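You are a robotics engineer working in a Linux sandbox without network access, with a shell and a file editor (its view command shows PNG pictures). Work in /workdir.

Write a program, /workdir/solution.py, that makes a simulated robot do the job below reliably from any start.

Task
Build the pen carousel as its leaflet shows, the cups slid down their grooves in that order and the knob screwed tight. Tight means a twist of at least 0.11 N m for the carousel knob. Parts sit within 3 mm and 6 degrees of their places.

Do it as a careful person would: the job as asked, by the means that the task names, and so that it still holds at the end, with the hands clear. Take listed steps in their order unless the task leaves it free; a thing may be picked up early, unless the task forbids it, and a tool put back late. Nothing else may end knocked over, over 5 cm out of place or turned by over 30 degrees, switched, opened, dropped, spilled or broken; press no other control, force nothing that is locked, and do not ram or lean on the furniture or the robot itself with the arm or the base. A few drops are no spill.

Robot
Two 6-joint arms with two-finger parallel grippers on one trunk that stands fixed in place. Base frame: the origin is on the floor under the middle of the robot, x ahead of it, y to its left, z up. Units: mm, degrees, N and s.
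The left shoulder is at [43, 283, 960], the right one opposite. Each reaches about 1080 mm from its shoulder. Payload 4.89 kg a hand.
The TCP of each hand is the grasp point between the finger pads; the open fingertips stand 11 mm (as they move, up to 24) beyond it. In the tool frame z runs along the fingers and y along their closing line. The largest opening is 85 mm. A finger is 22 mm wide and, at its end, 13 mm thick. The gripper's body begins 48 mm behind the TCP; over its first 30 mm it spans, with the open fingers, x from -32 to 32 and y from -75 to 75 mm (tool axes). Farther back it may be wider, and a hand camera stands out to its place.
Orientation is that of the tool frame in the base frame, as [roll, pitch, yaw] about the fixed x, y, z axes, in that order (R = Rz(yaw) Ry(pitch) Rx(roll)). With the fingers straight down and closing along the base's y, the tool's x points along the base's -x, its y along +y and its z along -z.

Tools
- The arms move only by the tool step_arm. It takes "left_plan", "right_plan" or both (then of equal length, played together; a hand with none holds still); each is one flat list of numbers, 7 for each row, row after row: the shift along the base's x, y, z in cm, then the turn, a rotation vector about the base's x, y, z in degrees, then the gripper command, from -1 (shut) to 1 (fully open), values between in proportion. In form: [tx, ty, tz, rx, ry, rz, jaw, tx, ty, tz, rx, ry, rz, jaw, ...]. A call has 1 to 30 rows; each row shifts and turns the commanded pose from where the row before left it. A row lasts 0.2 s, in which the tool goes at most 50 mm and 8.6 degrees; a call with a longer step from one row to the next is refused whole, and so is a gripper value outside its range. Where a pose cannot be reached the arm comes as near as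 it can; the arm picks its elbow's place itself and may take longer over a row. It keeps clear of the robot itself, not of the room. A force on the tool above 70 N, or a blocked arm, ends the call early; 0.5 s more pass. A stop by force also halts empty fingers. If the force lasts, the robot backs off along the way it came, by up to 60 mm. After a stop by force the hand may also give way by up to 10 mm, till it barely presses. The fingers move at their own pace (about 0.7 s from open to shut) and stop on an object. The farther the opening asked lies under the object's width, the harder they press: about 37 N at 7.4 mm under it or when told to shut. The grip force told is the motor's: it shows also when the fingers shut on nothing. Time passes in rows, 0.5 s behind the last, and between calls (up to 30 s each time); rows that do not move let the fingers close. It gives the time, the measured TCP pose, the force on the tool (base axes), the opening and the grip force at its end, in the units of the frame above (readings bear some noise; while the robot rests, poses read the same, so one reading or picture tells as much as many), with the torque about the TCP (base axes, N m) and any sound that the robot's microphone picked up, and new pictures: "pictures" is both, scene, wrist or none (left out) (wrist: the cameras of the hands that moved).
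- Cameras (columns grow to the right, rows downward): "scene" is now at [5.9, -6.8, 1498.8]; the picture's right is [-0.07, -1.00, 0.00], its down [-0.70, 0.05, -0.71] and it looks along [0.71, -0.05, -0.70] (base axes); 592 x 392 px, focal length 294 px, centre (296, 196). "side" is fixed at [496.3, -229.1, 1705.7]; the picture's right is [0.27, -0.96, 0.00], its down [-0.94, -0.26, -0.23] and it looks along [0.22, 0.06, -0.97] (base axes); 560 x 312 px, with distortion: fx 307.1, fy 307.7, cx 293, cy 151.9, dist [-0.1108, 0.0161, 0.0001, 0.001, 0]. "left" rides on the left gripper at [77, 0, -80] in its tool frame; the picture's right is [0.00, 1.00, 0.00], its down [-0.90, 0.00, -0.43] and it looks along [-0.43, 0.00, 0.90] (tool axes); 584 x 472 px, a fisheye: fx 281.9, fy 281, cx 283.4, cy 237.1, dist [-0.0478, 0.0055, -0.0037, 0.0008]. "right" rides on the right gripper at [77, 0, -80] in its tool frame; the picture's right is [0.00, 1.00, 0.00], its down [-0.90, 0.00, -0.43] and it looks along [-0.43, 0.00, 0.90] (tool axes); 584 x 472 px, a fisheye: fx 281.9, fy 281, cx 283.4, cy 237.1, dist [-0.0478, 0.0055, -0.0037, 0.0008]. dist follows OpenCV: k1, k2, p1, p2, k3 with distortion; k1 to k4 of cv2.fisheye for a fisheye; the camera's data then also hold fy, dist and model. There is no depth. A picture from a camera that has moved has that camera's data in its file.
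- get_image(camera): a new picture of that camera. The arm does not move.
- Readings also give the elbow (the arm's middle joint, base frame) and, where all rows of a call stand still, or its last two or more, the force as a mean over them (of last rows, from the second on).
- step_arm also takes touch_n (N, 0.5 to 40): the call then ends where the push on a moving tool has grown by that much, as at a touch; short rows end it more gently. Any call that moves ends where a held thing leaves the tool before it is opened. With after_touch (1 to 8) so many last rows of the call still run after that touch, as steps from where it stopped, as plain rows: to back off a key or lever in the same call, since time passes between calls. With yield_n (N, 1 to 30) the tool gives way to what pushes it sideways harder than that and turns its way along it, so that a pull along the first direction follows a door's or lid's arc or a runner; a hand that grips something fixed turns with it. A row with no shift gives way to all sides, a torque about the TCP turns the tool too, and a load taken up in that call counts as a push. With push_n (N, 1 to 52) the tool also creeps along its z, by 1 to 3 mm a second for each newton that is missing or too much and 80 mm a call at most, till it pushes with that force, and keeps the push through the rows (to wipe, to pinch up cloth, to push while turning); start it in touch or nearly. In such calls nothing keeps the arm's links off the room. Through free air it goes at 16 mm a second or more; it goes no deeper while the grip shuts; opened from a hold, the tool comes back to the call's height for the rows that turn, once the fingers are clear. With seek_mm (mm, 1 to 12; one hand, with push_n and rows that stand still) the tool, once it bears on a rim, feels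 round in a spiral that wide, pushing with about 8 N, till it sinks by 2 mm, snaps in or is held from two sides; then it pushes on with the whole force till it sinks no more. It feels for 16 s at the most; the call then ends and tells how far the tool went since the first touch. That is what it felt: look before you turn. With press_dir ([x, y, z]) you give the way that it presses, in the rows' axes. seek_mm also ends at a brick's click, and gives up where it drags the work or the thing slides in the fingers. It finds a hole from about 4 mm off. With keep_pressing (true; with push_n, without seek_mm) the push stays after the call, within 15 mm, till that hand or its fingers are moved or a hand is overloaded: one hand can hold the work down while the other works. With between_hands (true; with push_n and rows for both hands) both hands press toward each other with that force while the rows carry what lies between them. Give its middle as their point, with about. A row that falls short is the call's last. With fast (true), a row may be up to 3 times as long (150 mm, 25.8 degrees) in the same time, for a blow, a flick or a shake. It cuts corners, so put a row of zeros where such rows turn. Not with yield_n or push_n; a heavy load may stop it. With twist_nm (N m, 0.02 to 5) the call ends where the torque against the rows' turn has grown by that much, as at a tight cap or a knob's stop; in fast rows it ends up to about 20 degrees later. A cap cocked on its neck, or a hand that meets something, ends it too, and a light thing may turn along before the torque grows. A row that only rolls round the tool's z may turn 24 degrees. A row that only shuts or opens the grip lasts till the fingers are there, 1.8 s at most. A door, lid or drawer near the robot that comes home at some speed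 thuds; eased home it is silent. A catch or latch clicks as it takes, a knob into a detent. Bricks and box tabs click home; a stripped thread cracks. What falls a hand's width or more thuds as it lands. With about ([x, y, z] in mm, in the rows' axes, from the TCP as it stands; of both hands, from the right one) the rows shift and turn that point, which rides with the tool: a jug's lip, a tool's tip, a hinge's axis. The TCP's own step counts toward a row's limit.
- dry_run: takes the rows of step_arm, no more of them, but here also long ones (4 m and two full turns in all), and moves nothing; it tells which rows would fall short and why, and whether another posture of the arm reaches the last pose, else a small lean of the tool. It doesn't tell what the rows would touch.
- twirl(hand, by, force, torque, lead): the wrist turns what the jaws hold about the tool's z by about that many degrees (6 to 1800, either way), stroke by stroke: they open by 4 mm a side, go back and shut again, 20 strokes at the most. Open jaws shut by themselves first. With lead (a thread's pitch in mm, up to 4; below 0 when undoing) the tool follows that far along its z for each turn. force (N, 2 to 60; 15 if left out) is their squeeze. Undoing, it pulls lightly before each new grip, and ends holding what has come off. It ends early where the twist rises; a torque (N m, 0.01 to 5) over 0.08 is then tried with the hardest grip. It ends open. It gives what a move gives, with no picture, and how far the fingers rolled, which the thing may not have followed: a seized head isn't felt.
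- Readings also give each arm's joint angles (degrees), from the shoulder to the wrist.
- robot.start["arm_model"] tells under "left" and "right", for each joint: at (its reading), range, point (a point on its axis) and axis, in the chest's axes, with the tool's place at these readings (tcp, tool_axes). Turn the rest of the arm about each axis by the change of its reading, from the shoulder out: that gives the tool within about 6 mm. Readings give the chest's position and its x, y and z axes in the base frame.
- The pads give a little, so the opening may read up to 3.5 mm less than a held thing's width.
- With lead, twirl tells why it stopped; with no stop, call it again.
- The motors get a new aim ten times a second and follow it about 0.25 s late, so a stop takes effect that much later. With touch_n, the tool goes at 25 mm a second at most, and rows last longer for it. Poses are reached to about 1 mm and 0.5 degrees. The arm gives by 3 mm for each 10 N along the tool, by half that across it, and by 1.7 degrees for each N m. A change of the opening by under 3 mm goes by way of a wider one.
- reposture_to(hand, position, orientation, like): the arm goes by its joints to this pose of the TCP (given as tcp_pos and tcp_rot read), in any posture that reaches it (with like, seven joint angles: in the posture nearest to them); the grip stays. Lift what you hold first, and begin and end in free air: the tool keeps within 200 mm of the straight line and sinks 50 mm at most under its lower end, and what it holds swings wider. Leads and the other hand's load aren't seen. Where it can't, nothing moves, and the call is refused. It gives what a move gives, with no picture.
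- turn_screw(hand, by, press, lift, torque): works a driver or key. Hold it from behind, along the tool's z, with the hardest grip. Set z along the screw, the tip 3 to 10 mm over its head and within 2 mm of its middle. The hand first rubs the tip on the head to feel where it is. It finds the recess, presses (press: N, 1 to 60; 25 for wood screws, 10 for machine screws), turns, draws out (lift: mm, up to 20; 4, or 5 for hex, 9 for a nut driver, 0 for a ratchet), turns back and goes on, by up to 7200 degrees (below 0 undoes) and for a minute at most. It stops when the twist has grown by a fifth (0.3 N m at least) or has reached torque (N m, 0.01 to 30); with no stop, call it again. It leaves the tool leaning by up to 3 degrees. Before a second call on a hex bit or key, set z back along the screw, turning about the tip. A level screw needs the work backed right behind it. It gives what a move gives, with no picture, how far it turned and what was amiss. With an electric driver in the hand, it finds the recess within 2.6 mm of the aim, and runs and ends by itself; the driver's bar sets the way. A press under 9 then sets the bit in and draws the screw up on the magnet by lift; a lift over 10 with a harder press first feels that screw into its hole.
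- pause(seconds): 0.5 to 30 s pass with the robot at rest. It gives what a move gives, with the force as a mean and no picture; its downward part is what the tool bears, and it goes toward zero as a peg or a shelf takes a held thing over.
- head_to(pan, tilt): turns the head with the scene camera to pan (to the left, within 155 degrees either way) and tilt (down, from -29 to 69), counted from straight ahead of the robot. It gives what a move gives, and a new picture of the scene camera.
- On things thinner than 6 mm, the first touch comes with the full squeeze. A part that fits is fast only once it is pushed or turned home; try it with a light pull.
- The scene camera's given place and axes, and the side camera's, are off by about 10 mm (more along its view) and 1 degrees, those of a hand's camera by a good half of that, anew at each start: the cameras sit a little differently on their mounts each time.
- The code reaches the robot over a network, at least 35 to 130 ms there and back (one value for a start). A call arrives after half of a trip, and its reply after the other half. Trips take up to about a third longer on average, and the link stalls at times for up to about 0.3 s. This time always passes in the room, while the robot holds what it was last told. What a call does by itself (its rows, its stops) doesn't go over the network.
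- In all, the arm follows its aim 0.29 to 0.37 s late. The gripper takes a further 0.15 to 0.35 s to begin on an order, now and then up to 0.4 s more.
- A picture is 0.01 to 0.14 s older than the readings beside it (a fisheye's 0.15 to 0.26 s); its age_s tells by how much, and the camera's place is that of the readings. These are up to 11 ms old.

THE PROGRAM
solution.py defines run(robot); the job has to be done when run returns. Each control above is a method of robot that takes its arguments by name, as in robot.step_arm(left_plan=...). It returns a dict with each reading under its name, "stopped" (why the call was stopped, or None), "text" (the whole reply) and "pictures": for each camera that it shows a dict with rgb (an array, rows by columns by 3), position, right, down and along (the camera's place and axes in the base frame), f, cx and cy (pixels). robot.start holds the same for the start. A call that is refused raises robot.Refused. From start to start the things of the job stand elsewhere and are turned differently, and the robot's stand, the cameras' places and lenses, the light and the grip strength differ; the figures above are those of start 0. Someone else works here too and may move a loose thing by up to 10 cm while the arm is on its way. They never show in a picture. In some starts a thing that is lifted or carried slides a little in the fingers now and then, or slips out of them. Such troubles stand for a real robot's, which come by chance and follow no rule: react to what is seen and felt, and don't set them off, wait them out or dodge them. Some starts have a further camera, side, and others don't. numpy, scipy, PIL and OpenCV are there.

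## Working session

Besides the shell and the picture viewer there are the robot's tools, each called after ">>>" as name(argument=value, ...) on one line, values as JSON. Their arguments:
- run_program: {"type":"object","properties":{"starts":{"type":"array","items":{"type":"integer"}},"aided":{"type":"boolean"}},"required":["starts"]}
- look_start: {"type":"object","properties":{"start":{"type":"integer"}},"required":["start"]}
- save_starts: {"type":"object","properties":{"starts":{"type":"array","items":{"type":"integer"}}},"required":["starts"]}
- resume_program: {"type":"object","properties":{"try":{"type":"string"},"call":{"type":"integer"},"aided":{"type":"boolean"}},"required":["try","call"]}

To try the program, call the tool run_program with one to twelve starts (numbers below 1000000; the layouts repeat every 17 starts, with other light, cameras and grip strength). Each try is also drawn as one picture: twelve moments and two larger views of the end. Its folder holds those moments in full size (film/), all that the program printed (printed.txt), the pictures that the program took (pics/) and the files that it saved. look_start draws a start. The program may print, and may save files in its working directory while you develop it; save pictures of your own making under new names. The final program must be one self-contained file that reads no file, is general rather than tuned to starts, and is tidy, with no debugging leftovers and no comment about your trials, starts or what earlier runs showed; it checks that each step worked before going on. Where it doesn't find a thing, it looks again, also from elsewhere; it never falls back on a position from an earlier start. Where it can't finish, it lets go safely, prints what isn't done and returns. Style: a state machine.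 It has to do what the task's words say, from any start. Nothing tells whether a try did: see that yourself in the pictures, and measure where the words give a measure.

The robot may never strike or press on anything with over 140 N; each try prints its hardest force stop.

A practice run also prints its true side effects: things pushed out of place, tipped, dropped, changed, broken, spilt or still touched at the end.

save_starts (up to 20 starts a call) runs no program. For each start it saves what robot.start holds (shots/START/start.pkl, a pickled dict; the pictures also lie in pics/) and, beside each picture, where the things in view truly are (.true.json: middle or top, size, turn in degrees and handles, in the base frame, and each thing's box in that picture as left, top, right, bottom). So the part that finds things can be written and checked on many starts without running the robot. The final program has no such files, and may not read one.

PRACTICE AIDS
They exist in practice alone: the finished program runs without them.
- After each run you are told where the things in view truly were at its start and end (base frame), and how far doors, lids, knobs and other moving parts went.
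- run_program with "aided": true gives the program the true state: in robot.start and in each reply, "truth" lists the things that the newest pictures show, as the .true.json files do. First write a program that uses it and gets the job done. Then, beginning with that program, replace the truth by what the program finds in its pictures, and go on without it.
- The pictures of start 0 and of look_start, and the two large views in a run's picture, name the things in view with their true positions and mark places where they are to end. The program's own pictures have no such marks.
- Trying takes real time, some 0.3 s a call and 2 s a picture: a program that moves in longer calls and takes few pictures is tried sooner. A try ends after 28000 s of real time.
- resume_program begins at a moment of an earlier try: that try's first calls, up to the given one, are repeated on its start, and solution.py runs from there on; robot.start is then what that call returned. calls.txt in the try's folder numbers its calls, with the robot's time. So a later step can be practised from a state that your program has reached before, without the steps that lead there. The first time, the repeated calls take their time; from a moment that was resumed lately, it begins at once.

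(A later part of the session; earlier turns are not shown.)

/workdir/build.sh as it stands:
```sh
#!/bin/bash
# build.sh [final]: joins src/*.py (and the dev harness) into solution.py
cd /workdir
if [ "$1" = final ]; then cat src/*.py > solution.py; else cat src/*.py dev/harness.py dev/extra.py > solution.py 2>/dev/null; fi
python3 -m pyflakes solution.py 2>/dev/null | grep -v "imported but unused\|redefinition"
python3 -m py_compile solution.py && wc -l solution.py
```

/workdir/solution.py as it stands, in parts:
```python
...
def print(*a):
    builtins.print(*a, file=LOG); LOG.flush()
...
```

```bash
cd /workdir && cat src/f_plan.py
```

```text
# ------------------------------------------------------------------ planning

LEAST_ROOM = 4
MOST_LEAN = 58
MOST_TIPPING = 108    # of a part, in one grip
SAFE_HEIGHT = 205     # of the TCP over the table: the fingers clear the post
BUILT_CAROUSEL = Shape([drum(PLATE_RADIUS, 0, FOOT_TOP + RING_HEIGHT + PLATE_TOP + CUP_HEIGHTS["red"])])


@dataclass
class Plan:
    cost: float
    arm: Arm
    part: Part
    grip: Pose          # the tool in the part's frame
    goal: Pose          # the part in the base frame
    mounts: bool        # on the carousel; else it is set down on the table


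def lean(tool):
    """The fingers' angle from straight down."""
    return 180 - tool.tilt


def stood_up(pose):
    """The pose tipped toward upright as far as one grip can; from there the part falls onto its base."""
    return Pose(pose.p, turn(min(pose.tilt, MOST_TIPPING) * unit(np.cross(pose.R[:, 2], UP))) @ pose.R)


def grips(part):
    """The ways to take a part from above, as tool poses in the part's frame."""
    pose, tip = part.body.pose, fingertip(part.width)
    if not part.is_cup and pose.tilt > 30:
        first = direction(pose.R.T @ np.cross(pose.R[:, 2], UP))
    else:
        first = 0
    heights = [part.grip]
    if part.is_cup and pose.tilt > 45:
        near_rim = CUP_HEIGHTS[part.colour] - part.depth
        heights = [part.depth] if pose.tilt > 140 else [near_rim, near_rim / 2]
    floor = part.body.skin[:, 2].min() + 1.5
    for height, angle in itertools.product(heights, range(0, 360, 90 if part.is_cup else 15)):
        closing = pose.R @ spin(first + angle)[:, 0]
        if abs(closing[2]) > 0.5:
            continue
        down = unit(closing[2] * closing - UP)
        for pitch in (0, 12, -12, 22, -22, 33, -33, 45, -45, 55, -55) if height == heights[0] else (0, 12, -12):
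            R = np.stack([np.cross(closing, down), closing, down], 1) @ turn([0, -pitch, 0])
            tool = Pose(pose.world(height * UP) - (tip - part.depth) * R[:, 2], R)
            lowest = tool.world(grid([-11, 11], [-part.width / 2 - 13, part.width / 2 + 13], [tip]))[:, 2].min()
            yield pose.inverse() @ tool.shifted(max(0, floor - lowest) * UP)


def suits_mounting(part, grip):
    """The knob is turned by the wrist, which has to stand in line with it."""
    return lean(grip) < (3 if part.name == "knob" else 25)


def hover(part, tool):
    """The tool's pose raised until the fingertips are well over the part."""
    return tool.shifted((part.body.skin[:, 2].max() + 45 - tool.p[2]) * UP)


def effort(arm, tool, raised):
    """What it costs an arm to work at a pose and at the raised one; infinite if it cannot."""
    if lean(tool) > MOST_LEAN or not (arm.reaches(tool) and arm.reaches(raised, spare=8)):
        return np.inf
    spare, roll, _, _ = arm.posture(raised)
    leaning = lean(tool) * (1.2 if tool.R[2, 0] < 0 else 1) + max(0, lean(tool) - 46)
    return leaning + 0.5 * max(0, 30 - spare) + 0.2 * max(0, abs(roll) - 120)


def crowding(room):
    return np.inf if room < LEAST_ROOM else 2 * max(0, 14 - room)


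def serves(arm, place, height, spare):
    """Whether the arm reaches that high over a place with its fingers straight down."""
    return arm.spare(tool_pose(place + height * UP, 0)) > spare


@dataclass
class Planner:
    """Chooses what to move next, with which hand and grip, and where to."""
    table: Table
    arms: list
    yielding: tuple = ()     # parts that count as gone when another one is taken
    reserved: tuple = ()     # bodies and stances that a part which is set down has to keep clear of

    def next_plan(self):
        """The part that is due and the plan for it or, if the hand cannot get at it, for what is in the way."""
        site = self.building_site()
        part, plan = self.plan_for_site(site)
        if plan or self.table.held:
            return part, plan
        plan = self.making_way(part, site)
        if plan is None and part is not self.table.base and part.body.gap(self.table.base.body) < 40:
            plan = self.plan_for_site(self.building_site(shunned=part))[1]
        return part, plan

    def making_way(self, part, site):
        """A plan for one of the parts without which there would be a plan for this one."""
        others = [other for other in self.table.lying if other is not part]
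        wish = replace(self, yielding=others).plan_for_site(site)[1]
        if wish is None:
            return None
        stances = [Stance(wish.arm, pose @ wish.grip, part.opening, [part.body.at(pose)])
                   for pose in (part.body.pose, wish.goal)]
        blockers = [other for other in others if min(stance.gap(other.body) for stance in stances) < LEAST_ROOM]
        plans = (replace(self, reserved=stances).setting_down_plan(other, site) for other in blockers)
        return next(filter(None, plans), None)

    def building_site(self, shunned=None):
        """The place nearest to the foot where one hand can do all the work, away from a part to be shunned."""
        table = self.table
        centre = np.r_[table.base.body.pose.p[:2], table.height]

        def workable(place, spare):
            return any(serves(arm, place, SAFE_HEIGHT + 10, CUP_ORBIT + spare) for arm in self.arms)

        def price(place):
            gaps = [(part.distance(place) - PLATE_RADIUS, 20 if part is shunned else 1) for part in table.lying]
            crowd = sum(150 * (gap < 5) + weight * max(0, 55 - gap) for gap, weight in gaps)
            return np.linalg.norm(place - centre) + crowd

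        if workable(centre, 0 if table.built else 10) and shunned is None and table.held is not table.base:
            return centre
        sites = [place for place in table.places(FOOT_RADIUS - 15) if workable(place, 20)]
        return min(sites, key=price, default=centre)

    def is_in_the_way(self, part, site):
        """Whether the carousel, built on the site, would touch the part or keep the fingers from it."""
        table, gap = self.table, part.distance(site) - PLATE_RADIUS
        if part.name in ("ring", "turntable") or part is table.loose[0]:
            return not table.stands_on(site) and gap < (5 if len(table.built) > 1 else FOOT_RADIUS + 8 - PLATE_RADIUS)
        if not 5 < gap < 80:
            return gap <= 5
        built, hand = Body(BUILT_CAROUSEL, Pose(site)), gripper_shape(round(part.opening))
        tools = (part.body.pose @ grip for grip in grips(part))
        return not any(min(effort(arm, tool, hover(part, tool)) for arm in self.arms) < 50
                       and built.gap(Body(hand, tool)) > LEAST_ROOM + 2 for tool in tools)

    def plan_for_site(self, site):
        """The part that is to be handled next for building on the site, and the plan for that, if there is one."""
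        table = self.table
        blockers = [part for part in table.lying if self.is_in_the_way(part, site)]
        part = blockers[0] if blockers else table.loose[0] if table.stands_on(site) else table.base
        if part is table.base and table.held in (None, part) or table.held is table.base:
            goals = [(0, Pose(site, spin(angle) @ table.base.body.pose.upright)) for angle in range(0, 360, 30)]
            return table.base, self.best_plan(table.base, goals, False)
        if blockers or table.held not in (None, part):
            return part, self.setting_down_plan(table.held or part, site)
        seats = [(0, seat) for seat in table.seats(part)]
        return part, self.best_plan(part, seats, True) or self.setting_down_plan(part, site, to_mount=True)

    def free_places(self, part, site, upright):
        """Groups of good places off the site, with their costs. For a part that is to stand, the group
        in reach of the hand that builds comes first; one that is to lie needs room around it."""
        table, shape = self.table, part.body.shape
        radius = np.linalg.norm(shape.skin[:, :2], axis=1).max() if upright else shape.radius - 15
        builder = max(self.arms, key=lambda arm: arm.spare(tool_pose(site + SAFE_HEIGHT * UP, 0)))
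        others = np.vstack([*(body.skin for body in table.bodies(part)), table.clutter])
        choices, handy, remote = [], [], []
        for place in table.places(min(radius, 45) - 12):
            off_site = np.linalg.norm(place - site) - PLATE_RADIUS - radius
            gap = min(np.hypot(*(others - place)[:, :2].T).min() - radius, off_site)
            if gap > 8:
                way = np.hypot(*(place - part.body.middle)[:2])
                choices.append((max(0, 45 - gap) + 2 * max(0, 60 - off_site) + 0.05 * way, place))
        for cost, place in sorted(choices, key=itemgetter(0)):
            group = remote if upright and not serves(builder, place, 160, 20) else handy
            if len(group) < (8 if upright else 16) and all(np.linalg.norm(place - other) > 45 for _, other in group):
                if all(thing.gap(Body(shape, Pose(place))) > 18 for thing in self.reserved):
                    group.append((cost, place))
        return [group for group in (handy, remote) if group]

    def ways_to_rest(self, part):
        """The orientations to set a part down in, best first: standing as in its seat, else on its side
        with its top toward the robot, from where a hand can stand it up."""
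        pose = part.body.pose
        if pose.tilt > 140:
            return [turn([0, -90, 0]) @ spin(angle) for angle in (180, 0, 90, 270)]
        seat = self.table.seats(part)[0].upright if part is self.table.loose[0] else np.eye(3)
        standing = stood_up(pose).R if pose.tilt > MOST_TIPPING else seat
        return [standing] + [spin(180 - direction(pose.R[:, 2])) @ pose.R] * bool(pose.tilt > 80)

    def leads_on(self, part, goals):
        """Those of the goals, all tilted alike, from which a hand can go on: to stand the part up or to mount it."""
        moved = replace(part, body=part.body.at(goals[0][1]))
        pairs = [(arm, grip) for arm in self.arms for grip in grips(moved)]
        if moved.body.pose.tilt > 45:
            ends = (moved.body.pose, stood_up(moved.body.pose))
            useful = [(arm, grip) for arm, grip in pairs if max(lean(pose @ grip) for pose in ends) < MOST_LEAN]
        else:
            seats = [(0, seat) for seat in self.table.seats(part)[:4]]
            useful = [(arm, grip) for arm, grip in pairs[::1 if part.is_cup else 3]
                      if suits_mounting(part, grip) and self.best_goal(moved, arm, grip, seats, True)]

        def suits(arm, tool):
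            return (effort(arm, tool, hover(moved, tool)) < MOST_LEAN + 10
                    and self.table.room(Stance(arm, tool, moved.opening), but=[part]) > LEAST_ROOM + 3)

        return [(cost, pose) for cost, pose in goals if any(suits(arm, pose @ grip) for arm, grip in useful)]

    def setting_down_plan(self, part, site, to_mount=False):
        """Brings a part to a free place, upright if that can be done."""
        shape = part.body.shape
        for R in self.ways_to_rest(part):
            upright = R[2, 2] > 0.7
            for places in self.free_places(part, site, upright):
                goals = [(cost + 0.3 * abs(angle) * part.is_cup, resting(shape, place, spin(angle) @ R, place[2]))
                         for cost, place in places for angle in range(-180, 180, 20)]
                if to_mount or not upright:
                    goals = self.leads_on(part, goals)
                if plan := self.best_plan(part, goals, False):
                    return plan
        return None

    def takings(self, part, mounts):
        """The hands and grips for a part with their costs, cheapest first. One that is held keeps its grip."""
        if self.table.held:
            return [(0, arm, arm.load.pose.inverse()) for arm in self.arms if arm.load]
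        takings = []
        for arm, grip in itertools.product(self.arms, grips(part)):
            tool, sees_tongue = part.body.pose @ grip, part.is_cup and grip.R[0, 0] < -0.5
            if not mounts or suits_mounting(part, grip):
                cost = effort(arm, tool, hover(part, tool)) + 10 * (not sees_tongue) + 3 * arm.parked
                takings.append((cost, arm, grip))
        return sorted(takings, key=itemgetter(0))

    def best_goal(self, part, arm, grip, goals, mounts, limit=np.inf):
        """The cheapest of the goals (cost, pose) for a hand and its grip, if any costs less than the limit.
        It is best if the wrist rolls little and, on the way to the carousel, if the camera leads."""
        table, start, best, ends = self.table, part.body.pose @ grip, None, []
        least, roll = min(goals, key=itemgetter(0))[0], arm.posture(start)[1]
        for cost, goal in goals:
            tool, rise = goal @ grip, table.height + part.entry + 20 - goal.p[2] if mounts else 50
            cost += effort(arm, tool, tool.shifted(rise * UP)) + 0.02 * abs(arm.posture(tool)[1] - roll) - least
            cost += 5 * (1 - tool.R[:, 0] @ unit((tool.p - start.p) * [1, 1, 0])) * (mounts and not part.is_cup)
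            ends.append((cost, goal))
        absent = [other for other in table.parts if other.name == part.name or mounts and other in self.yielding]
        for cost, goal in sorted(ends, key=itemgetter(0))[:24]:
            if cost >= limit:
                break
            lowest = goal.shifted(mounts * part.glide * UP)
            cost += crowding(table.room(Stance(arm, lowest @ grip, part.opening), but=absent))
            if cost < limit and (mounts or all(part.body.at(goal).gap(o) > LEAST_ROOM for o in table.bodies(*absent))):
                best, limit = (cost, goal), cost
        return best

    def best_plan(self, part, goals, mounts):
        """The cheapest hand, grip and goal; None if there is none."""
        best = None
        for cost, arm, grip in self.takings(part, mounts) if goals else []:
            limit = best.cost if best else np.inf
            if cost >= limit - 4:
                break
            if not arm.load:
                cost += crowding(self.table.room(Stance(arm, part.body.pose @ grip, part.opening), but=self.yielding))
            if cost < limit and (end := self.best_goal(part, arm, grip, goals, mounts, limit - cost)):
                best = Plan(cost + end[0], arm, part, grip, end[1], mounts)
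        return best


# ------------------------------------------------------------------ ways through the air

def is_free(table, arm, tool):
    """Whether there is room for the hand, and for its load even if that slides down in the fingers."""
    roomy = table.room(Stance(arm, tool, arm.width, arm.carried(tool))) > (14 if arm.load else 25)
    return roomy and all(load.gap(body) > 0 for load in arm.carried(tool.shifted(-18 * UP)) for body in table.bodies())


def lowest_way(table, arm, goal, bend):
    """The legs of a way up, across and on to the goal, bent sideways and no higher than is needed to keep
    clear, also of what is lost. A load stays low for as long as it can. None if there is no such way."""
    def lifted(tool, height):
        return arm.drawn_in(Pose([*tool.p[:2], height], tool.R), 3)

    start, stride = arm.aim, 22 if arm.load else 40
    aside = bend * np.cross(UP, unit((goal.p - start.p) * [1, 1, 0]))
    track = arm.line(start, Pose([*goal.p[:2], start.p[2]], goal.R), stride)
    track = [tool.shifted(np.sin(angle) * aside) for tool, angle in zip(track, np.linspace(0, np.pi, len(track)))]
    hang = max(tool.p[2] - Stance(arm, tool, arm.width, arm.carried(tool)).bottom for tool in (start, goal))
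    unknown = [table.height + np.ptp(part.plain.skin[:, 2]) + hang + 30 for part in table.lost]
    height, heights = max([start.p[2], 0 if arm.load else goal.p[2], *unknown]), []
    for tool in track:
        while not is_free(table, arm, lifted(tool, height)):
            height += 12
            if height > table.height + 450:
                return None
        heights.append(height)
    climb = np.argmax(np.arange(len(track)) * (height - np.array(heights))) if arm.load else 0
    low = [lifted(tool, heights[climb]) for tool in track[:climb + 1]] if climb else [start]
    high = [lifted(tool, height) for tool in track[climb:]]
    legs = [arm.line(start, low[0], stride), low, arm.line(low[-1], high[0], stride), high,
            arm.line(high[-1], goal, stride)]
    return [[arm.drawn_in(tool, 3) for tool in leg] for leg in legs if np.linalg.norm(leg[-1].step_from(leg[0])) > 0.5]


def risk(table, arm, leg):
    """The length of a leg, weighted by how bad a fall of the load would be."""
    return sum(np.linalg.norm(b.step_from(a)) * table.peril(load)
               for a, b in zip(leg, leg[1:]) for load in arm.carried(b))


def route(table, arm, goal):
    """The legs of the safest way to the goal."""
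    span = np.hypot(*(goal.p - arm.aim.p)[:2])
    bends = span * np.array([0, 0.2, -0.2, 0.4, -0.4]) if arm.load and span > 80 else [0]
    ways = [way for bend in bends if (way := lowest_way(table, arm, goal, bend)) is not None]
    if not ways:
        raise Trouble("there is no free way")
    return min(ways, key=lambda way: sum(risk(table, arm, leg) for leg in way))


def viewpoints(arm, target, distance, pitches):
    """Tool poses that look at a target from all sides."""
    return [arm.drawn_in(arm.viewpoint(target, distance, heading, pitch), 10)
            for heading in range(0, 360, 30) for pitch in pitches]


def vantage(table, choices, merit, earlier=(), onward=None):
    """Out of the choices (arm, tool), the free one whose view has most merit and is unlike the earlier ones.
    With a load it should lie on a safe way to where the tool goes next."""
    def worth(choice):
        arm, tool = choice
        view = arm.imagine(tool)
        novelty = min([1, *(ramp(np.linalg.norm(view.camera.p - other.camera.p), 0, 150) for other in earlier)])
        way = np.linalg.norm(tool.step_from(arm.tool)) + 300 * arm.parked
        if onward:
            below = Pose([*tool.p[:2], min(tool.p[2], arm.tool.p[2] + 25)], tool.R)
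            above = Pose([*tool.p[:2], max(tool.p[2], onward.p[2])], tool.R)
            stops = [Pose([*arm.tool.p[:2], below.p[2]], tool.R), below, above, onward]
            way += 0.7 * sum(risk(table, arm, arm.line(a, b, 40)) for a, b in zip(stops, stops[1:]))
        return merit(view) * novelty * np.exp(-way / 2000)

    choices = [(arm, tool) for arm, tool in choices if arm.reaches(tool) and is_free(table, arm, tool)]
    if not choices:
        raise Trouble("there is no free place to look from")
    return max(choices, key=worth)
```

```bash
cd /workdir && cat src/g_job.py; cat dev/harness.py
```

```text
# ------------------------------------------------------------------ the job

SURVEY = ((480, 0, 0), (380, -80, 5), (430, 0, 28), (380, 80, 5), (360, 170, -5))    # distance, heading, pitch
PROBES = [(0, 0), (0, 0), (1.3, 0), (0, 1.3), (0, -1.3), (-1.3, 0), (1.5, 1.8), (1.5, -1.8), (-1.5, 1.8), (-1.5, -1.8)]
DOVETAIL_PLAY = 1.5      # a tongue finds its groove best this far outside its final place
PRESS, TIGHT = 4, 0.2    # N and N m, for the knob
MOST_SLIDE = 11          # mm or degrees, of a part in the fingers
MOST_SWEEPS, MOST_TROUBLES, MOST_STATES = 3, 20, 300


class Job:
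    """The state machine. Each state is a method that returns the next state."""

    def __init__(self, robot):
        self.robot, readings = robot, dict(robot.start)
        self.arms = [Arm(robot, name, readings) for name in ("left", "right")]
        self.arm = self.arms[0]      # the one at work
        self.table = Table()
        self.plan = None
        self.views = []              # of the carousel, while a part is being put on it
        self.load_seen = False       # whether the last look showed the held part
        self.sought = set()          # the parts that have been sought since they were last seen
        self.sweeps = Counter()      # how often the whole table has been searched for each part

    def run(self):
        state, troubles = self.survey, 0
        for _ in range(MOST_STATES):
            try:
                state = state()
            except (Trouble, self.robot.Refused) as trouble:
                print(f"{state.__name__}: {trouble}")
                troubles += 1
                state = self.recover if troubles < MOST_TROUBLES else None
            if state is None:
                break
        self.withdraw()
        for part in self.table.loose:
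            print(f"Not done: the {part.name} is not in its place.")
        if not self.table.loose:
            print("The carousel is built and its knob is tight.")

    # ---- moving and looking

    def travel(self, arm, goal):
        for leg in route(self.table, arm, goal):
            arm.follow(leg)

    def park(self, arm):
        if not arm.parked:
            self.travel(arm, tool_pose([480, 520 * arm.side, 1080], 0))
            arm.parked = True

    def go(self, arm, goal):
        """Brings a hand to a pose, with the other arm out of its way."""
        for other in self.arms:
            if other is not arm:
                self.park(other)
        self.arm, arm.parked = arm, False
        self.travel(arm, goal)

    def look(self):
        view = self.arm.look(self.table.height)
        self.load_seen = self.arm.load is not None and self.arm.measure_load(view)
        return view

    def look_from(self, choices, merit, earlier=(), onward=None):
        self.go(*vantage(self.table, choices, merit, earlier, onward))
        return self.look()

    def look_all_over(self):
        views = []
        for arm in sorted(self.arms, key=lambda arm: arm.parked):
            target = np.array([780, 145 * arm.side - 55, self.table.height + 10])
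            for distance, heading, pitch in SURVEY:
                self.go(arm, arm.drawn_in(arm.viewpoint(target, distance, -arm.side * heading, pitch)))
                views.append(self.look())
        return views

    def wanted(self):
        """The lost parts that are needed now or have not been sought yet."""
        return [part for part in self.table.lost if part in self.table.parts[:2] or part not in self.sought]

    def holding(self, pose):
        """The tool pose that gives the held part this pose."""
        return pose @ self.arm.load.pose.inverse()

    def held_pose(self):
        return self.arm.tool @ self.arm.load.pose

    def touch(self):
        """The force that tells that the held part rests; a heavy one shakes the readings more."""
        return 4 + 0.4 * min(abs(self.arm.force[2]), 15)

    def check_load(self):
        slide = (self.arm.load.pose @ self.plan.grip).step_from(Pose())
        if not self.load_seen or np.abs(slide).max() > MOST_SLIDE:
            raise Trouble(f"the {self.plan.part.name} does not sit in the fingers as it did")

    def planner(self, **options):
        if self.table.held:
            self.table.held.body, = self.arm.carried(self.arm.tool)
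        return Planner(self.table, self.arms, **options)

    def let_go(self):
        """Opens the hand and draws it up; where the part is then remains to be seen."""
        arm, part = self.arm, self.table.held
        part.body, part.lost = part.body.at(self.held_pose()), True
        arm.load = self.table.held = None
        arm.set_opening(part.opening)
        arm.rise(max(60, hover(part, arm.tool).p[2] - arm.tool.p[2]))

    # ---- states that find things and decide

    def survey(self):
        self.table.calibrate(self.look_all_over(), [arm.mount for arm in self.arms])
        return self.choose

    def choose(self):
        table = self.table
        if not table.surroundings:
            return self.survey
        if not table.loose:
            return None
        if self.wanted():
            return self.seek
        if not (table.held or table.loose[0].facing_is_known):
            return self.examine
        part, self.plan = self.planner().next_plan()
        if self.plan is None:
            part.lost = part is not table.held
            raise Trouble(f"there is no way to handle the {part.name}")
        return self.carry if table.held else self.approach

    def seek(self):
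        """Looks for a lost part: from where the hand is, from round its last place, then everywhere."""
        table, part = self.table, self.wanted()[0]
        self.sought.add(part)
        views = [self.look()]
        while part.body and len(views) < 5:
            if self.find(part, views[-3:]):
                return self.choose
            middle = np.r_[part.body.middle[:2], table.height + 30]
            area = middle + np.vstack([radius * circle_points(12) for radius in (30, 70, 110)])
            if table.held:
                above = np.r_[middle[:2], self.arm.tool.p[2] - self.held_pose().p[2] + table.height + POST_TOP + 40]
                choices = [(self.arm, Pose(above + shift, self.arm.tool.R)) for shift in square_of_shifts(150, 50)]
            else:
                choices = [(arm, tool) for arm in self.arms for tool in viewpoints(arm, middle, 360, (0, 15))]
            views.append(self.look_from(choices, lambda view: view.shows(area, table.bodies()).mean(), views))
        if table.held:
            raise Trouble(f"the {part.name} cannot be found with a full hand")
        if self.sweeps[part] == MOST_SWEEPS:
            print(f"The {part.name} cannot be found.")
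            return None
        self.sweeps[part] += 1
        views = self.look_all_over()
        for lost in table.lost:
            self.find(lost, views)
        return self.choose

    def find(self, part, views):
        """Tells whether the views show the part in its seat, near its last pose or somewhere else.
        One that was let go at its seat is looked at from three sides before it is sought elsewhere;
        one that has fallen onto the carousel may have turned or shifted it."""
        table, base, last = self.table, self.table.base, part.body
        due = part is table.loose[0] and part.name != "knob" and last is not None
        if due and (seat := table.seated(part, views)):
            table.mounted(part, seat)
            print(f"The {part.name} is in its place.")
        elif due and len(views) < 3 and any(np.linalg.norm(seat.p - last.pose.p) < 8 for seat in table.seats(part)):
            return False
        elif not (last and table.track(part, views)):
            if not table.locate(part, views, tumbled=True):
                return False
            if last and part is not base and not base.lost and base.distance(last.middle) < part.plain.radius:
                table.track(base, views)
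        self.sought.discard(part)
        return True

    def examine(self):
        """Looks at the next cup from a new side to learn where its tongue is."""
        table, part = self.table, self.table.loose[0]
        tongues = [Body(tongue_shape(part.colour), part.body.pose @ facing) for facing in facings(part.colour)]
        chances = np.exp(part.votes - part.votes[0])

        def merit(view):
            slant = np.linalg.norm(np.cross(unit(part.body.middle - view.camera.p), part.body.pose.R[:, 2]))
            shown = [len(view.outline(tongue, table.bodies())[0]) for tongue in tongues]
            return ramp(slant, 0.2, 0.6) * ramp(slant, 1.2, 0.8) * chances @ shown

        choices = [(arm, tool) for arm in self.arms for distance in (240, 320)
                   for tool in viewpoints(arm, part.body.middle, distance, (0, 20))]
        part.close_views.append(self.look_from(choices, merit, part.close_views))
        table.track(part, part.close_views[-1:])
        return self.choose

    # ---- states that move a part

    def approach(self):
        table, plan, part = self.table, self.plan, self.plan.part
        planned = part.body.pose
        self.go(plan.arm, hover(part, planned @ plan.grip))
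        self.arm.set_opening(part.opening)
        view = self.look()
        table.review(view)
        if not table.track(part, [view]):
            print(f"The {part.name} is not where it was.")
            return self.choose
        if np.abs(part.body.pose.step_from(planned)).max() > 5 or (plan.mounts and not part.facing_is_known):
            return self.choose
        return self.take

    def take(self):
        arm, part = self.arm, self.plan.part
        tool = part.body.pose @ self.plan.grip
        part.lost = True
        if arm.move(tool, stride=8, touch_n=5):
            if arm.tool.p[2] > tool.p[2] + 3:
                raise Trouble(f"the fingers met something above the {part.name}")
            tool = tool.shifted((arm.tool.p[2] + 1 - tool.p[2]) * UP)
        arm.settle(tool)
        arm.set_opening(0)
        if not -4.5 < arm.width - part.width < (8 if part.is_cup else 3):
            raise Trouble(f"the fingers did not close on the {part.name}")
        arm.load = part.body.at(arm.tool.inverse() @ part.body.pose)
        self.table.held, part.lost = part, False
        if self.table.is_on_post(part):
            return self.screw
        arm.rise(8, stride=2)
        return self.carry

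    def carry(self):
        """Takes the part over its goal; on the way to the carousel it looks where that stands now."""
        table, plan, base = self.table, self.plan, self.table.base
        if not plan.mounts:
            self.go(self.arm, self.holding(plan.goal.shifted(25 * UP)))
            return self.set_down
        gate, lifts = self.gate(), (10 - plan.part.entry, 0, 45)
        choices = [(self.arm, gate.shifted(shift + lift * UP)) for shift in square_of_shifts(135, 45) for lift in lifts]

        def merit(view):
            points = view.outline(base.body, table.bodies(base))[0]
            points = points[points[:, 2] > table.height + (FOOT_TOP + 20) * (len(table.built) > 1)]
            return (np.linalg.norm(points - view.camera.p, axis=1) ** -0.5).sum()

        self.views = [self.look_from(choices, merit, onward=gate)]
        self.check_load()
        return self.mate if self.follow_base() else self.choose

    def follow_base(self):
        """Measures the carousel anew and moves the goal with it; tells whether the plan still holds."""
        base = self.table.base
        before, goal = base.body.pose, self.plan.goal
        if not self.table.track(base, self.views):
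            print("The carousel is not where it was.")
            return False
        self.plan.goal = base.body.pose @ before.inverse() @ goal
        return np.abs(self.plan.goal.step_from(goal)).max() < 10

    def at_entry(self, height, offset=(0, 0)):
        """The tool pose that holds the part that high over where it meets its mate."""
        goal, part = self.plan.goal, self.plan.part
        place = goal.world([offset[0] + DOVETAIL_PLAY * part.is_cup, offset[1], part.entry - part.seat.p[2]])
        return self.holding(Pose(place + height * UP, goal.upright))

    def gate(self):
        """Where the way through the air ends: over the post or, clear of the neighbours, before the groove."""
        return self.at_entry(20, (16 * self.plan.part.is_cup, 0))

    def depth(self):
        return self.at_entry(0).p[2] - self.arm.tool.p[2]

    def mate(self):
        """Lines the part up and feels for the post or the groove, from beside if need be."""
        arm, part = self.arm, self.plan.part
        self.go(arm, self.gate())
        for offset in PROBES:
            arm.move(self.at_entry(8), stride=10)
            self.views[1:] = [self.look()]
            self.check_load()
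            if not self.follow_base():
                arm.rise(20)
                return self.choose
            arm.settle(self.at_entry(4, offset))
            for _ in range(3):
                arm.move(arm.aim.shifted((self.depth() - 7) * UP), stride=0.6, touch_n=2.5)
                if self.depth() > -2:
                    break
            if part.name != "knob" and self.depth() > 3.5:
                return self.slide
            if part.name == "knob" and self.start_thread():
                return self.screw
            arm.rise(self.depth() + 8, stride=5)
        raise Trouble(f"the {part.name} does not go on")

    def start_thread(self):
        """Presses the knob on, turns it back as far as the wrist needs and then half a turn ahead,
        all without letting go. Tells whether it then withstands a light pull."""
        arm = self.arm
        for angle in (max(0, 20 - arm.posture(arm.tool)[1]), -180):
            knob = self.held_pose()
            arm.follow([self.holding(knob.nudged(step)) for step in np.linspace(0, [0, 0, 0, 0, 0, angle], 24)],
                       push_n=PRESS)
        pressed = arm.tool
        arm.move(pressed.shifted(6 * UP), stride=0.5, touch_n=2 * PRESS)
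        if arm.tool.p[2] > pressed.p[2] + 2.2:
            return False
        arm.move(arm.tool)
        self.look()
        return True

    def slide(self):
        """Slides the part down to its seat, or as far as the hand has room, and lets it go."""
        table, arm, part = self.table, self.arm, self.plan.part
        tool = self.holding(Pose(self.plan.goal.p, self.plan.goal.upright))
        if not part.is_cup:
            tool = Pose([*arm.aim.p[:2], tool.p[2]], arm.aim.R)
        end = tool.shifted(-2 * UP)
        while end.p[2] < arm.tool.p[2] and table.room(Stance(arm, end, part.opening)) < LEAST_ROOM - 1:
            end = end.shifted(2 * UP)
        for _ in range(4):
            if not arm.move(end, stride=4, touch_n=8) or arm.tool.p[2] < end.p[2] + 4:
                break
            give = np.clip(0.15 * arm.force, -1, 1) * [1, 1, 0]
            arm.move(arm.aim.shifted(give + 2 * UP))
            end = end.shifted(give)
        self.let_go()
        return self.choose

    def set_down(self):
        arm, goal = self.arm, self.plan.goal
        self.look()
        touch = self.touch()
        if not arm.move(self.holding(goal.shifted(10 * UP)), stride=5, touch_n=touch + 1):
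            arm.move(self.holding(goal.shifted(-3 * UP)), stride=1, touch_n=touch)
        if self.load_seen and self.held_pose().p[2] > goal.p[2] + 6:
            raise Trouble("something is in the way on the table")
        self.let_go()
        return self.choose

    def twirl(self, angle, **options):
        """Turns the knob on its thread; tells whether it resisted with the torque asked for."""
        arm, knob = self.arm, self.table.loose[0]
        arm.load = self.table.held = None
        arm.opening, knob.lost = knob.opening, True
        lead = float(np.sign(angle) * THREAD_PITCH)
        return "torque asked for" in arm.call("twirl", hand=arm.name, by=angle, lead=lead, **options)

    def centre_on_knob(self):
        """Measures the knob and centres the open hand on it; gives its height over its seat."""
        table, arm, knob = self.table, self.arm, self.table.loose[0]
        if not table.track(knob, [self.look()], spread=ON_POST):
            raise Trouble("the knob is not seen on the post")
        grip = knob.body.pose.p + (knob.grip + fingertip(knob.width) - knob.depth) * UP
        arm.settle(tool_pose(grip, direction(arm.tool.R[:, 1]) - 90))
        return knob.body.pose.p[2] - table.height - KNOB_SEAT

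    def screw(self):
        """Turns the knob down its thread, two turns at a time, until it is tight."""
        table, knob = self.table, self.table.loose[0]
        knob.body = knob.body.at(Pose(self.held_pose().p))
        for _ in range(7):
            resists = self.twirl(720, force=15, torque=TIGHT)
            gap = self.centre_on_knob()
            if resists and gap < THREAD_LENGTH / 2:
                table.mounted(knob, table.seats(knob)[0])
                return self.choose
            if resists:
                break
        print(f"The knob does not get tight, {gap:.0f} mm above its seat.")
        return self.unscrew

    def unscrew(self):
        """Takes the knob off the post again, to be put on afresh."""
        table, arm, knob = self.table, self.arm, self.table.loose[0]
        for _ in range(7):
            self.twirl(-720, force=30)
            if arm.width < knob.width + 3:
                arm.opening = 0
                grasp = Pose([0, 0, knob.grip + fingertip(knob.width) - knob.depth], FINGERS_DOWN)
                arm.load, table.held, knob.lost = knob.body.at(grasp), knob, False
                raise Trouble("the knob had to be taken off again")
            self.centre_on_knob()
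        raise Trouble("the knob does not come off")

    # ---- states for when something has gone wrong

    def recover(self):
        """Draws the hand up. A part that is still in it is set down, to be taken afresh."""
        table, arm, part = self.table, self.arm, self.table.held
        if not part:
            arm.set_opening(max(arm.opening, min(arm.width + SPREAD, WIDE_OPEN)))
            arm.rise(max(1, table.height + SAFE_HEIGHT - arm.tool.p[2]))
            return self.choose
        if arm.width > part.width - 6:
            planner = self.planner(reserved=[] if self.plan.mounts else [part.body.at(self.plan.goal)])
            if part is table.base:
                plan = planner.next_plan()[1]
            else:
                plan = planner.setting_down_plan(part, table.base.body.pose.p)
            if plan:
                self.plan = plan
                return self.carry
            self.lower()
        self.let_go()
        return self.choose

    def lower(self):
        """Lowers the held part until it rests on something."""
        arm = self.arm
        arm.move(arm.aim.shifted((self.table.height - 30 - self.held_pose().p[2]) * UP), stride=4, touch_n=self.touch())

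    def withdraw(self):
        """Sets down what the hand still holds and takes the hands clear."""
        for step in [self.lower, self.let_go] * bool(self.table.held) + [partial(self.park, arm) for arm in self.arms]:
            try:
                step()
            except (Trouble, self.robot.Refused) as trouble:
                print(f"While taking the hands clear: {trouble}")


def run(robot):
    Job(robot).run()


# ---- development harness (not part of the final program)
import pickle, time, io, traceback, builtins, functools
np.set_printoptions(precision=2, suppress=True, linewidth=220)
LOG = open('trace.txt', 'w')
def print(*a):
    builtins.print(*a, file=LOG); LOG.flush()
TRUE_NAMES = {'foot': 'carousel foot', 'ring': 'bearing ring', 'turntable': 'carousel turntable', 'knob': 'carousel knob',
              **{c + ' cup': c + ' pen cup' for c in CUP_HEIGHTS}}
class Recorder:
    def __init__(s, robot):
        s.robot, s.start, s.Refused = robot, robot.start, robot.Refused
        s.file = open('log.pkl', 'wb'); s.truth = {}; s.n = 0; s.t = 0; s.dump('start', {}, robot.start)
    def dump(s, name, kw, reply):
        if name in ('get_image', 'start'):
            for t in reply.get('truth') or []: s.truth[t['name']] = dict(t, n=s.n)
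        r = dict(reply); s.t = r.get('time', s.t)
        if r.get('pictures'):
            r['pictures'] = {k: dict(p, rgb=cv2.imencode('.png', p['rgb'])[1].tobytes()) for k, p in r['pictures'].items()}
        pickle.dump((name, kw, r), s.file); s.file.flush()
    def __getattr__(s, name):
        def call(**kw):
            reply = getattr(s.robot, name)(**kw); s.n += 1; s.dump(name, kw, reply)
            if s.t > 1700: raise SystemError('too long')
            if 'left the tool' in (reply.get('stopped') or ''): REC['watch'] = REC['job'].table.held and REC['job'].table.held.name
            if name == 'get_image' and REC.get('watch'):
                t = s.truth.get(TRUE_NAMES[REC['watch']])
                if t and t['n'] == s.n: print('   LANDED', REC.pop('watch'), t['centre'], 'tilt', t['tilt'], 'from axis %.0f' % np.hypot(*(t['centre'] - REC['job'].table.base.body.pose.p)[:2]), 'call', s.n)
            for key in ('heard', 'out of reach', 'fingers rolled'):
                if key in reply['text']: print('   #', s.n, [l[:150] for l in reply['text'].split('\n') if key in l])
            if name == 'step_arm' and 'touch_n' in kw or name == 'twirl':
                h = kw.get('hand') or ('left' if 'left_plan' in kw else 'right'); j = REC['job']
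                print('   #', s.n, name, kw.get('touch_n', ''), 'STOP' if reply['stopped'] else '', reply[h + '_tcp_pos'], 'F', reply[h + '_wrist_force'], 'M', reply[h + '_moment'],
                      'depth %.1f' % (j.table.height + j.plan.part.entry - (Pose(reply[h + '_tcp_pos'], j.arm.tool.R) @ j.arm.load.pose).p[2]) if j.arm.load else '')
            return reply
        return call
REC = {}
def truth_of(part):
    name = part.name
    if name == 'foot' and len(REC['job'].table.built) > 1: name = 'turntable'
    t = REC['r'].truth.get(TRUE_NAMES[name])
    return t if t and t['n'] >= REC['r'].n - 1 else None
def versus(part, pose):
    t = truth_of(part)
    if not t: return ''
    own = {'foot': POST_TOP / 2, 'ring': 4.5, 'turntable': 56, 'knob': 12.7}
    if part.is_cup: c = pose.world([-3, 0, CUP_HEIGHTS[part.colour] / 2])
    elif part.name == 'foot' and len(REC['job'].table.built) > 1: c = pose.world([0, 0, 56 + 24.7])
    else: c = pose.world([0, 0, own[part.name]])
    y = wrap(direction(pose.R[:, 0]) - t['yaw'])
    if not part.is_cup: y = (y + 45) % 90 - 45 if part.period else 0
    return 'ERR %s yaw %.1f tilt %.1f/%s' % ((c - t['centre']).round(1), y, pose.tilt, t['tilt'])
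def wrap_method(cls, name, after):
    f = getattr(cls, name)
    @functools.wraps(f)
    def g(*a, **k):
        out = f(*a, **k); after(out, *a, **k); return out
    setattr(cls, name, g)
def state_logger(name):
    f = getattr(Job, name)
    @functools.wraps(f)
    def g(s):
        t0 = time.process_time()
        if name != 'choose': print('[%d t=%.0f] %s' % (REC['r'].n, REC['r'].t, name), s.arm.name, s.plan.part.name if s.plan and name not in ('seek', 'examine') else [p.name for p in s.table.lost])
        out = f(s)
        if name in ('choose', 'recover') and out and out.__name__ in ('approach', 'carry'):
            p = s.plan; a = p.part.body.pose @ p.grip; b = p.goal @ p.grip
            print('   plan %s %s mounts=%s cost %.0f lean %.0f->%.0f roll %.0f->%.0f from' % (p.arm.name, p.part.name, p.mounts, p.cost, lean(a), lean(b), p.arm.posture(a)[1], p.arm.posture(b)[1]), p.part.body.pose.p.round(), 'to', p.goal.p.round(), 'cpu %.1f' % (time.process_time() - t0))
        return out
    setattr(Job, name, g)
for _n in 'survey choose seek examine approach take carry mate slide set_down screw recover inspect unscrew'.split():
    if hasattr(Job, _n): state_logger(_n)
_es, _cs = edge_support, colour_support
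REC['support'] = np.zeros(2)
def edge_support(*a, **k):
    REC['support'] = np.array([_es(*a, **k), -1]); return REC['support'][0]
def colour_support(*a, **k):
    REC['support'][1] = _cs(*a, **k); return REC['support'][1]
wrap_method(Table, 'track', lambda out, s, part, *a, **k: print('   track', part.name, out, REC['support'], part.body.pose.p, versus(part, part.body.pose), part.votes.round(1) if part.is_cup else ''))
wrap_method(Table, 'locate', lambda out, s, part, *a, **k: print('   locate', part.name, out, *((part.body.pose.p, 'tilt %.0f' % part.body.pose.tilt, versus(part, part.body.pose), part.votes.round(1) if part.is_cup else '') if out else ())))
wrap_method(Table, 'calibrate', lambda out, s, v, m: print('   table', s.height, [x.pose.p for x in m]))
_fit = fit
def fit(bodies, views, priors, *a, **k):
    _fit(bodies, views, priors, *a, **k); REC['step'] = bodies[0].pose.step_from(priors[bodies[0]].pose)
wrap_method(Table, 'seated', lambda out, s, part, v: print('   seated', part.name, out is not None, REC['support'], REC['step']))
wrap_method(Arm, 'measure_load', lambda out, s, v: print('   load', out, REC['support'], 'at', s.load.pose.p, 'step', REC['step'], 'w', s.width, versus(REC['job'].table.held, v.pose @ s.load.pose)))
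def run(robot):
    robot = REC['r'] = Recorder(robot); job = REC['job'] = Job(robot)
    try: job.run()
    except Exception: print(traceback.format_exc())
    print('END t=%.0f calls %d cpu %.0f' % (robot.t, robot.n, time.process_time()))
    builtins.print('built', len(job.table.built), 't', robot.t)
import copy
class Dumper(pickle.Pickler):
    def persistent_id(s, o): return o.__name__ if isinstance(o, type) and o in (Table, Part, Body, Shape, Solid, Pose, Arm, Mount) else None
_next_plan = Planner.next_plan
def next_plan(s):
    out = _next_plan(s); table, arms = s.table, s.arms
    if out[1] is None or not out[1].mounts:
        bare = [copy.copy(a) for a in arms]
        for a in bare: a.robot = None; a.lens = dict(a.lens, rgb=a.lens['rgb'][..., :0]); a.readings = {k: v for k, v in a.readings.items() if k != 'pictures'}
        keep = [(p, p.close_views) for p in table.parts + table.built]
        for p, _ in keep: p.close_views = []
        try:
            with open('plan_%d.pkl' % REC['r'].n, 'wb') as f: Dumper(f).dump((table, bare))
        except Exception as e: print('no dump', e)
        for p, v in keep: p.close_views = v
    return out
Planner.next_plan = next_plan
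wrap_method(Job, 'look_from', lambda out, s, *a, **k: s.arm.load and print('   vantage load at', s.held_pose().p.round(), 'goal', s.plan.goal.p.round(), 'from', s.plan.part.body.pose.p.round()))
```

```bash
cd /workdir && ./build.sh final && python3 -m pyflakes solution.py; awk 'length>120' solution.py | wc -l; grep -n -i "open(\|pickle\|truth\|harness\|debug\|trial\|TODO\|start [0-9]" solution.py; tail -5 solution.py; md5sum solution.py; cp solution.py dev/solution_final_035.py
```

```text
1949 solution.py
0
                print(f"While taking the hands clear: {trouble}")


def run(robot):
    Job(robot).run()
f809a2d27493c7216adc3a3abc4b4c38  solution.py
python3.13: No module named pyflakes
```

```bash
cd /workdir && cat > dev/lint.py <<'E'
import ast, builtins, symtable, sys, collections
src = open('solution.py').read(); tree = ast.parse(src)
top = symtable.symtable(src, 's', 'exec')
defined = {s.get_name() for s in top.get_symbols() if s.is_assigned() or s.is_imported() or s.is_namespace()}
used = collections.Counter(n.id for n in ast.walk(tree) if isinstance(n, ast.Name) and isinstance(n.ctx, ast.Load))
attrs = collections.Counter(n.attr for n in ast.walk(tree) if isinstance(n, ast.Attribute) and isinstance(n.ctx, ast.Load))
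print('unused globals', sorted(d for d in defined if not used[d]))
def walk(t):
    for s in t.get_symbols():
        if s.is_global() and s.is_referenced() and s.get_name() not in defined and not hasattr(builtins, s.get_name()):
            print('undefined', s.get_name(), 'in', t.get_name())
    for c in t.get_children(): walk(c)
walk(top)
for c in ast.walk(tree):
    if isinstance(c, ast.ClassDef):
        for f in c.body:
            if isinstance(f, ast.FunctionDef) and not f.name.startswith('__') and not attrs[f.name]: print('unused method', c.name, f.name)
    if isinstance(c, ast.FunctionDef):
        loads = {n.id for n in ast.walk(c) if isinstance(n, ast.Name) and isinstance(n.ctx, ast.Load)}
        stores = {n.id for n in ast.walk(c) if isinstance(n, ast.Name) and isinstance(n.ctx, ast.Store)} | {a.arg for a in c.args.args}
        left = stores - loads - {'_', 'self'}
        if left: print('unused locals', c.name, left)
stored = {n.attr for n in ast.walk(tree) if isinstance(n, ast.Attribute) and isinstance(n.ctx, ast.Store)}
print('attributes never read', sorted(a for a in stored if not attrs[a]))
E
python3 dev/lint.py
```

```text
unused globals ['run']
attributes never read []
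```

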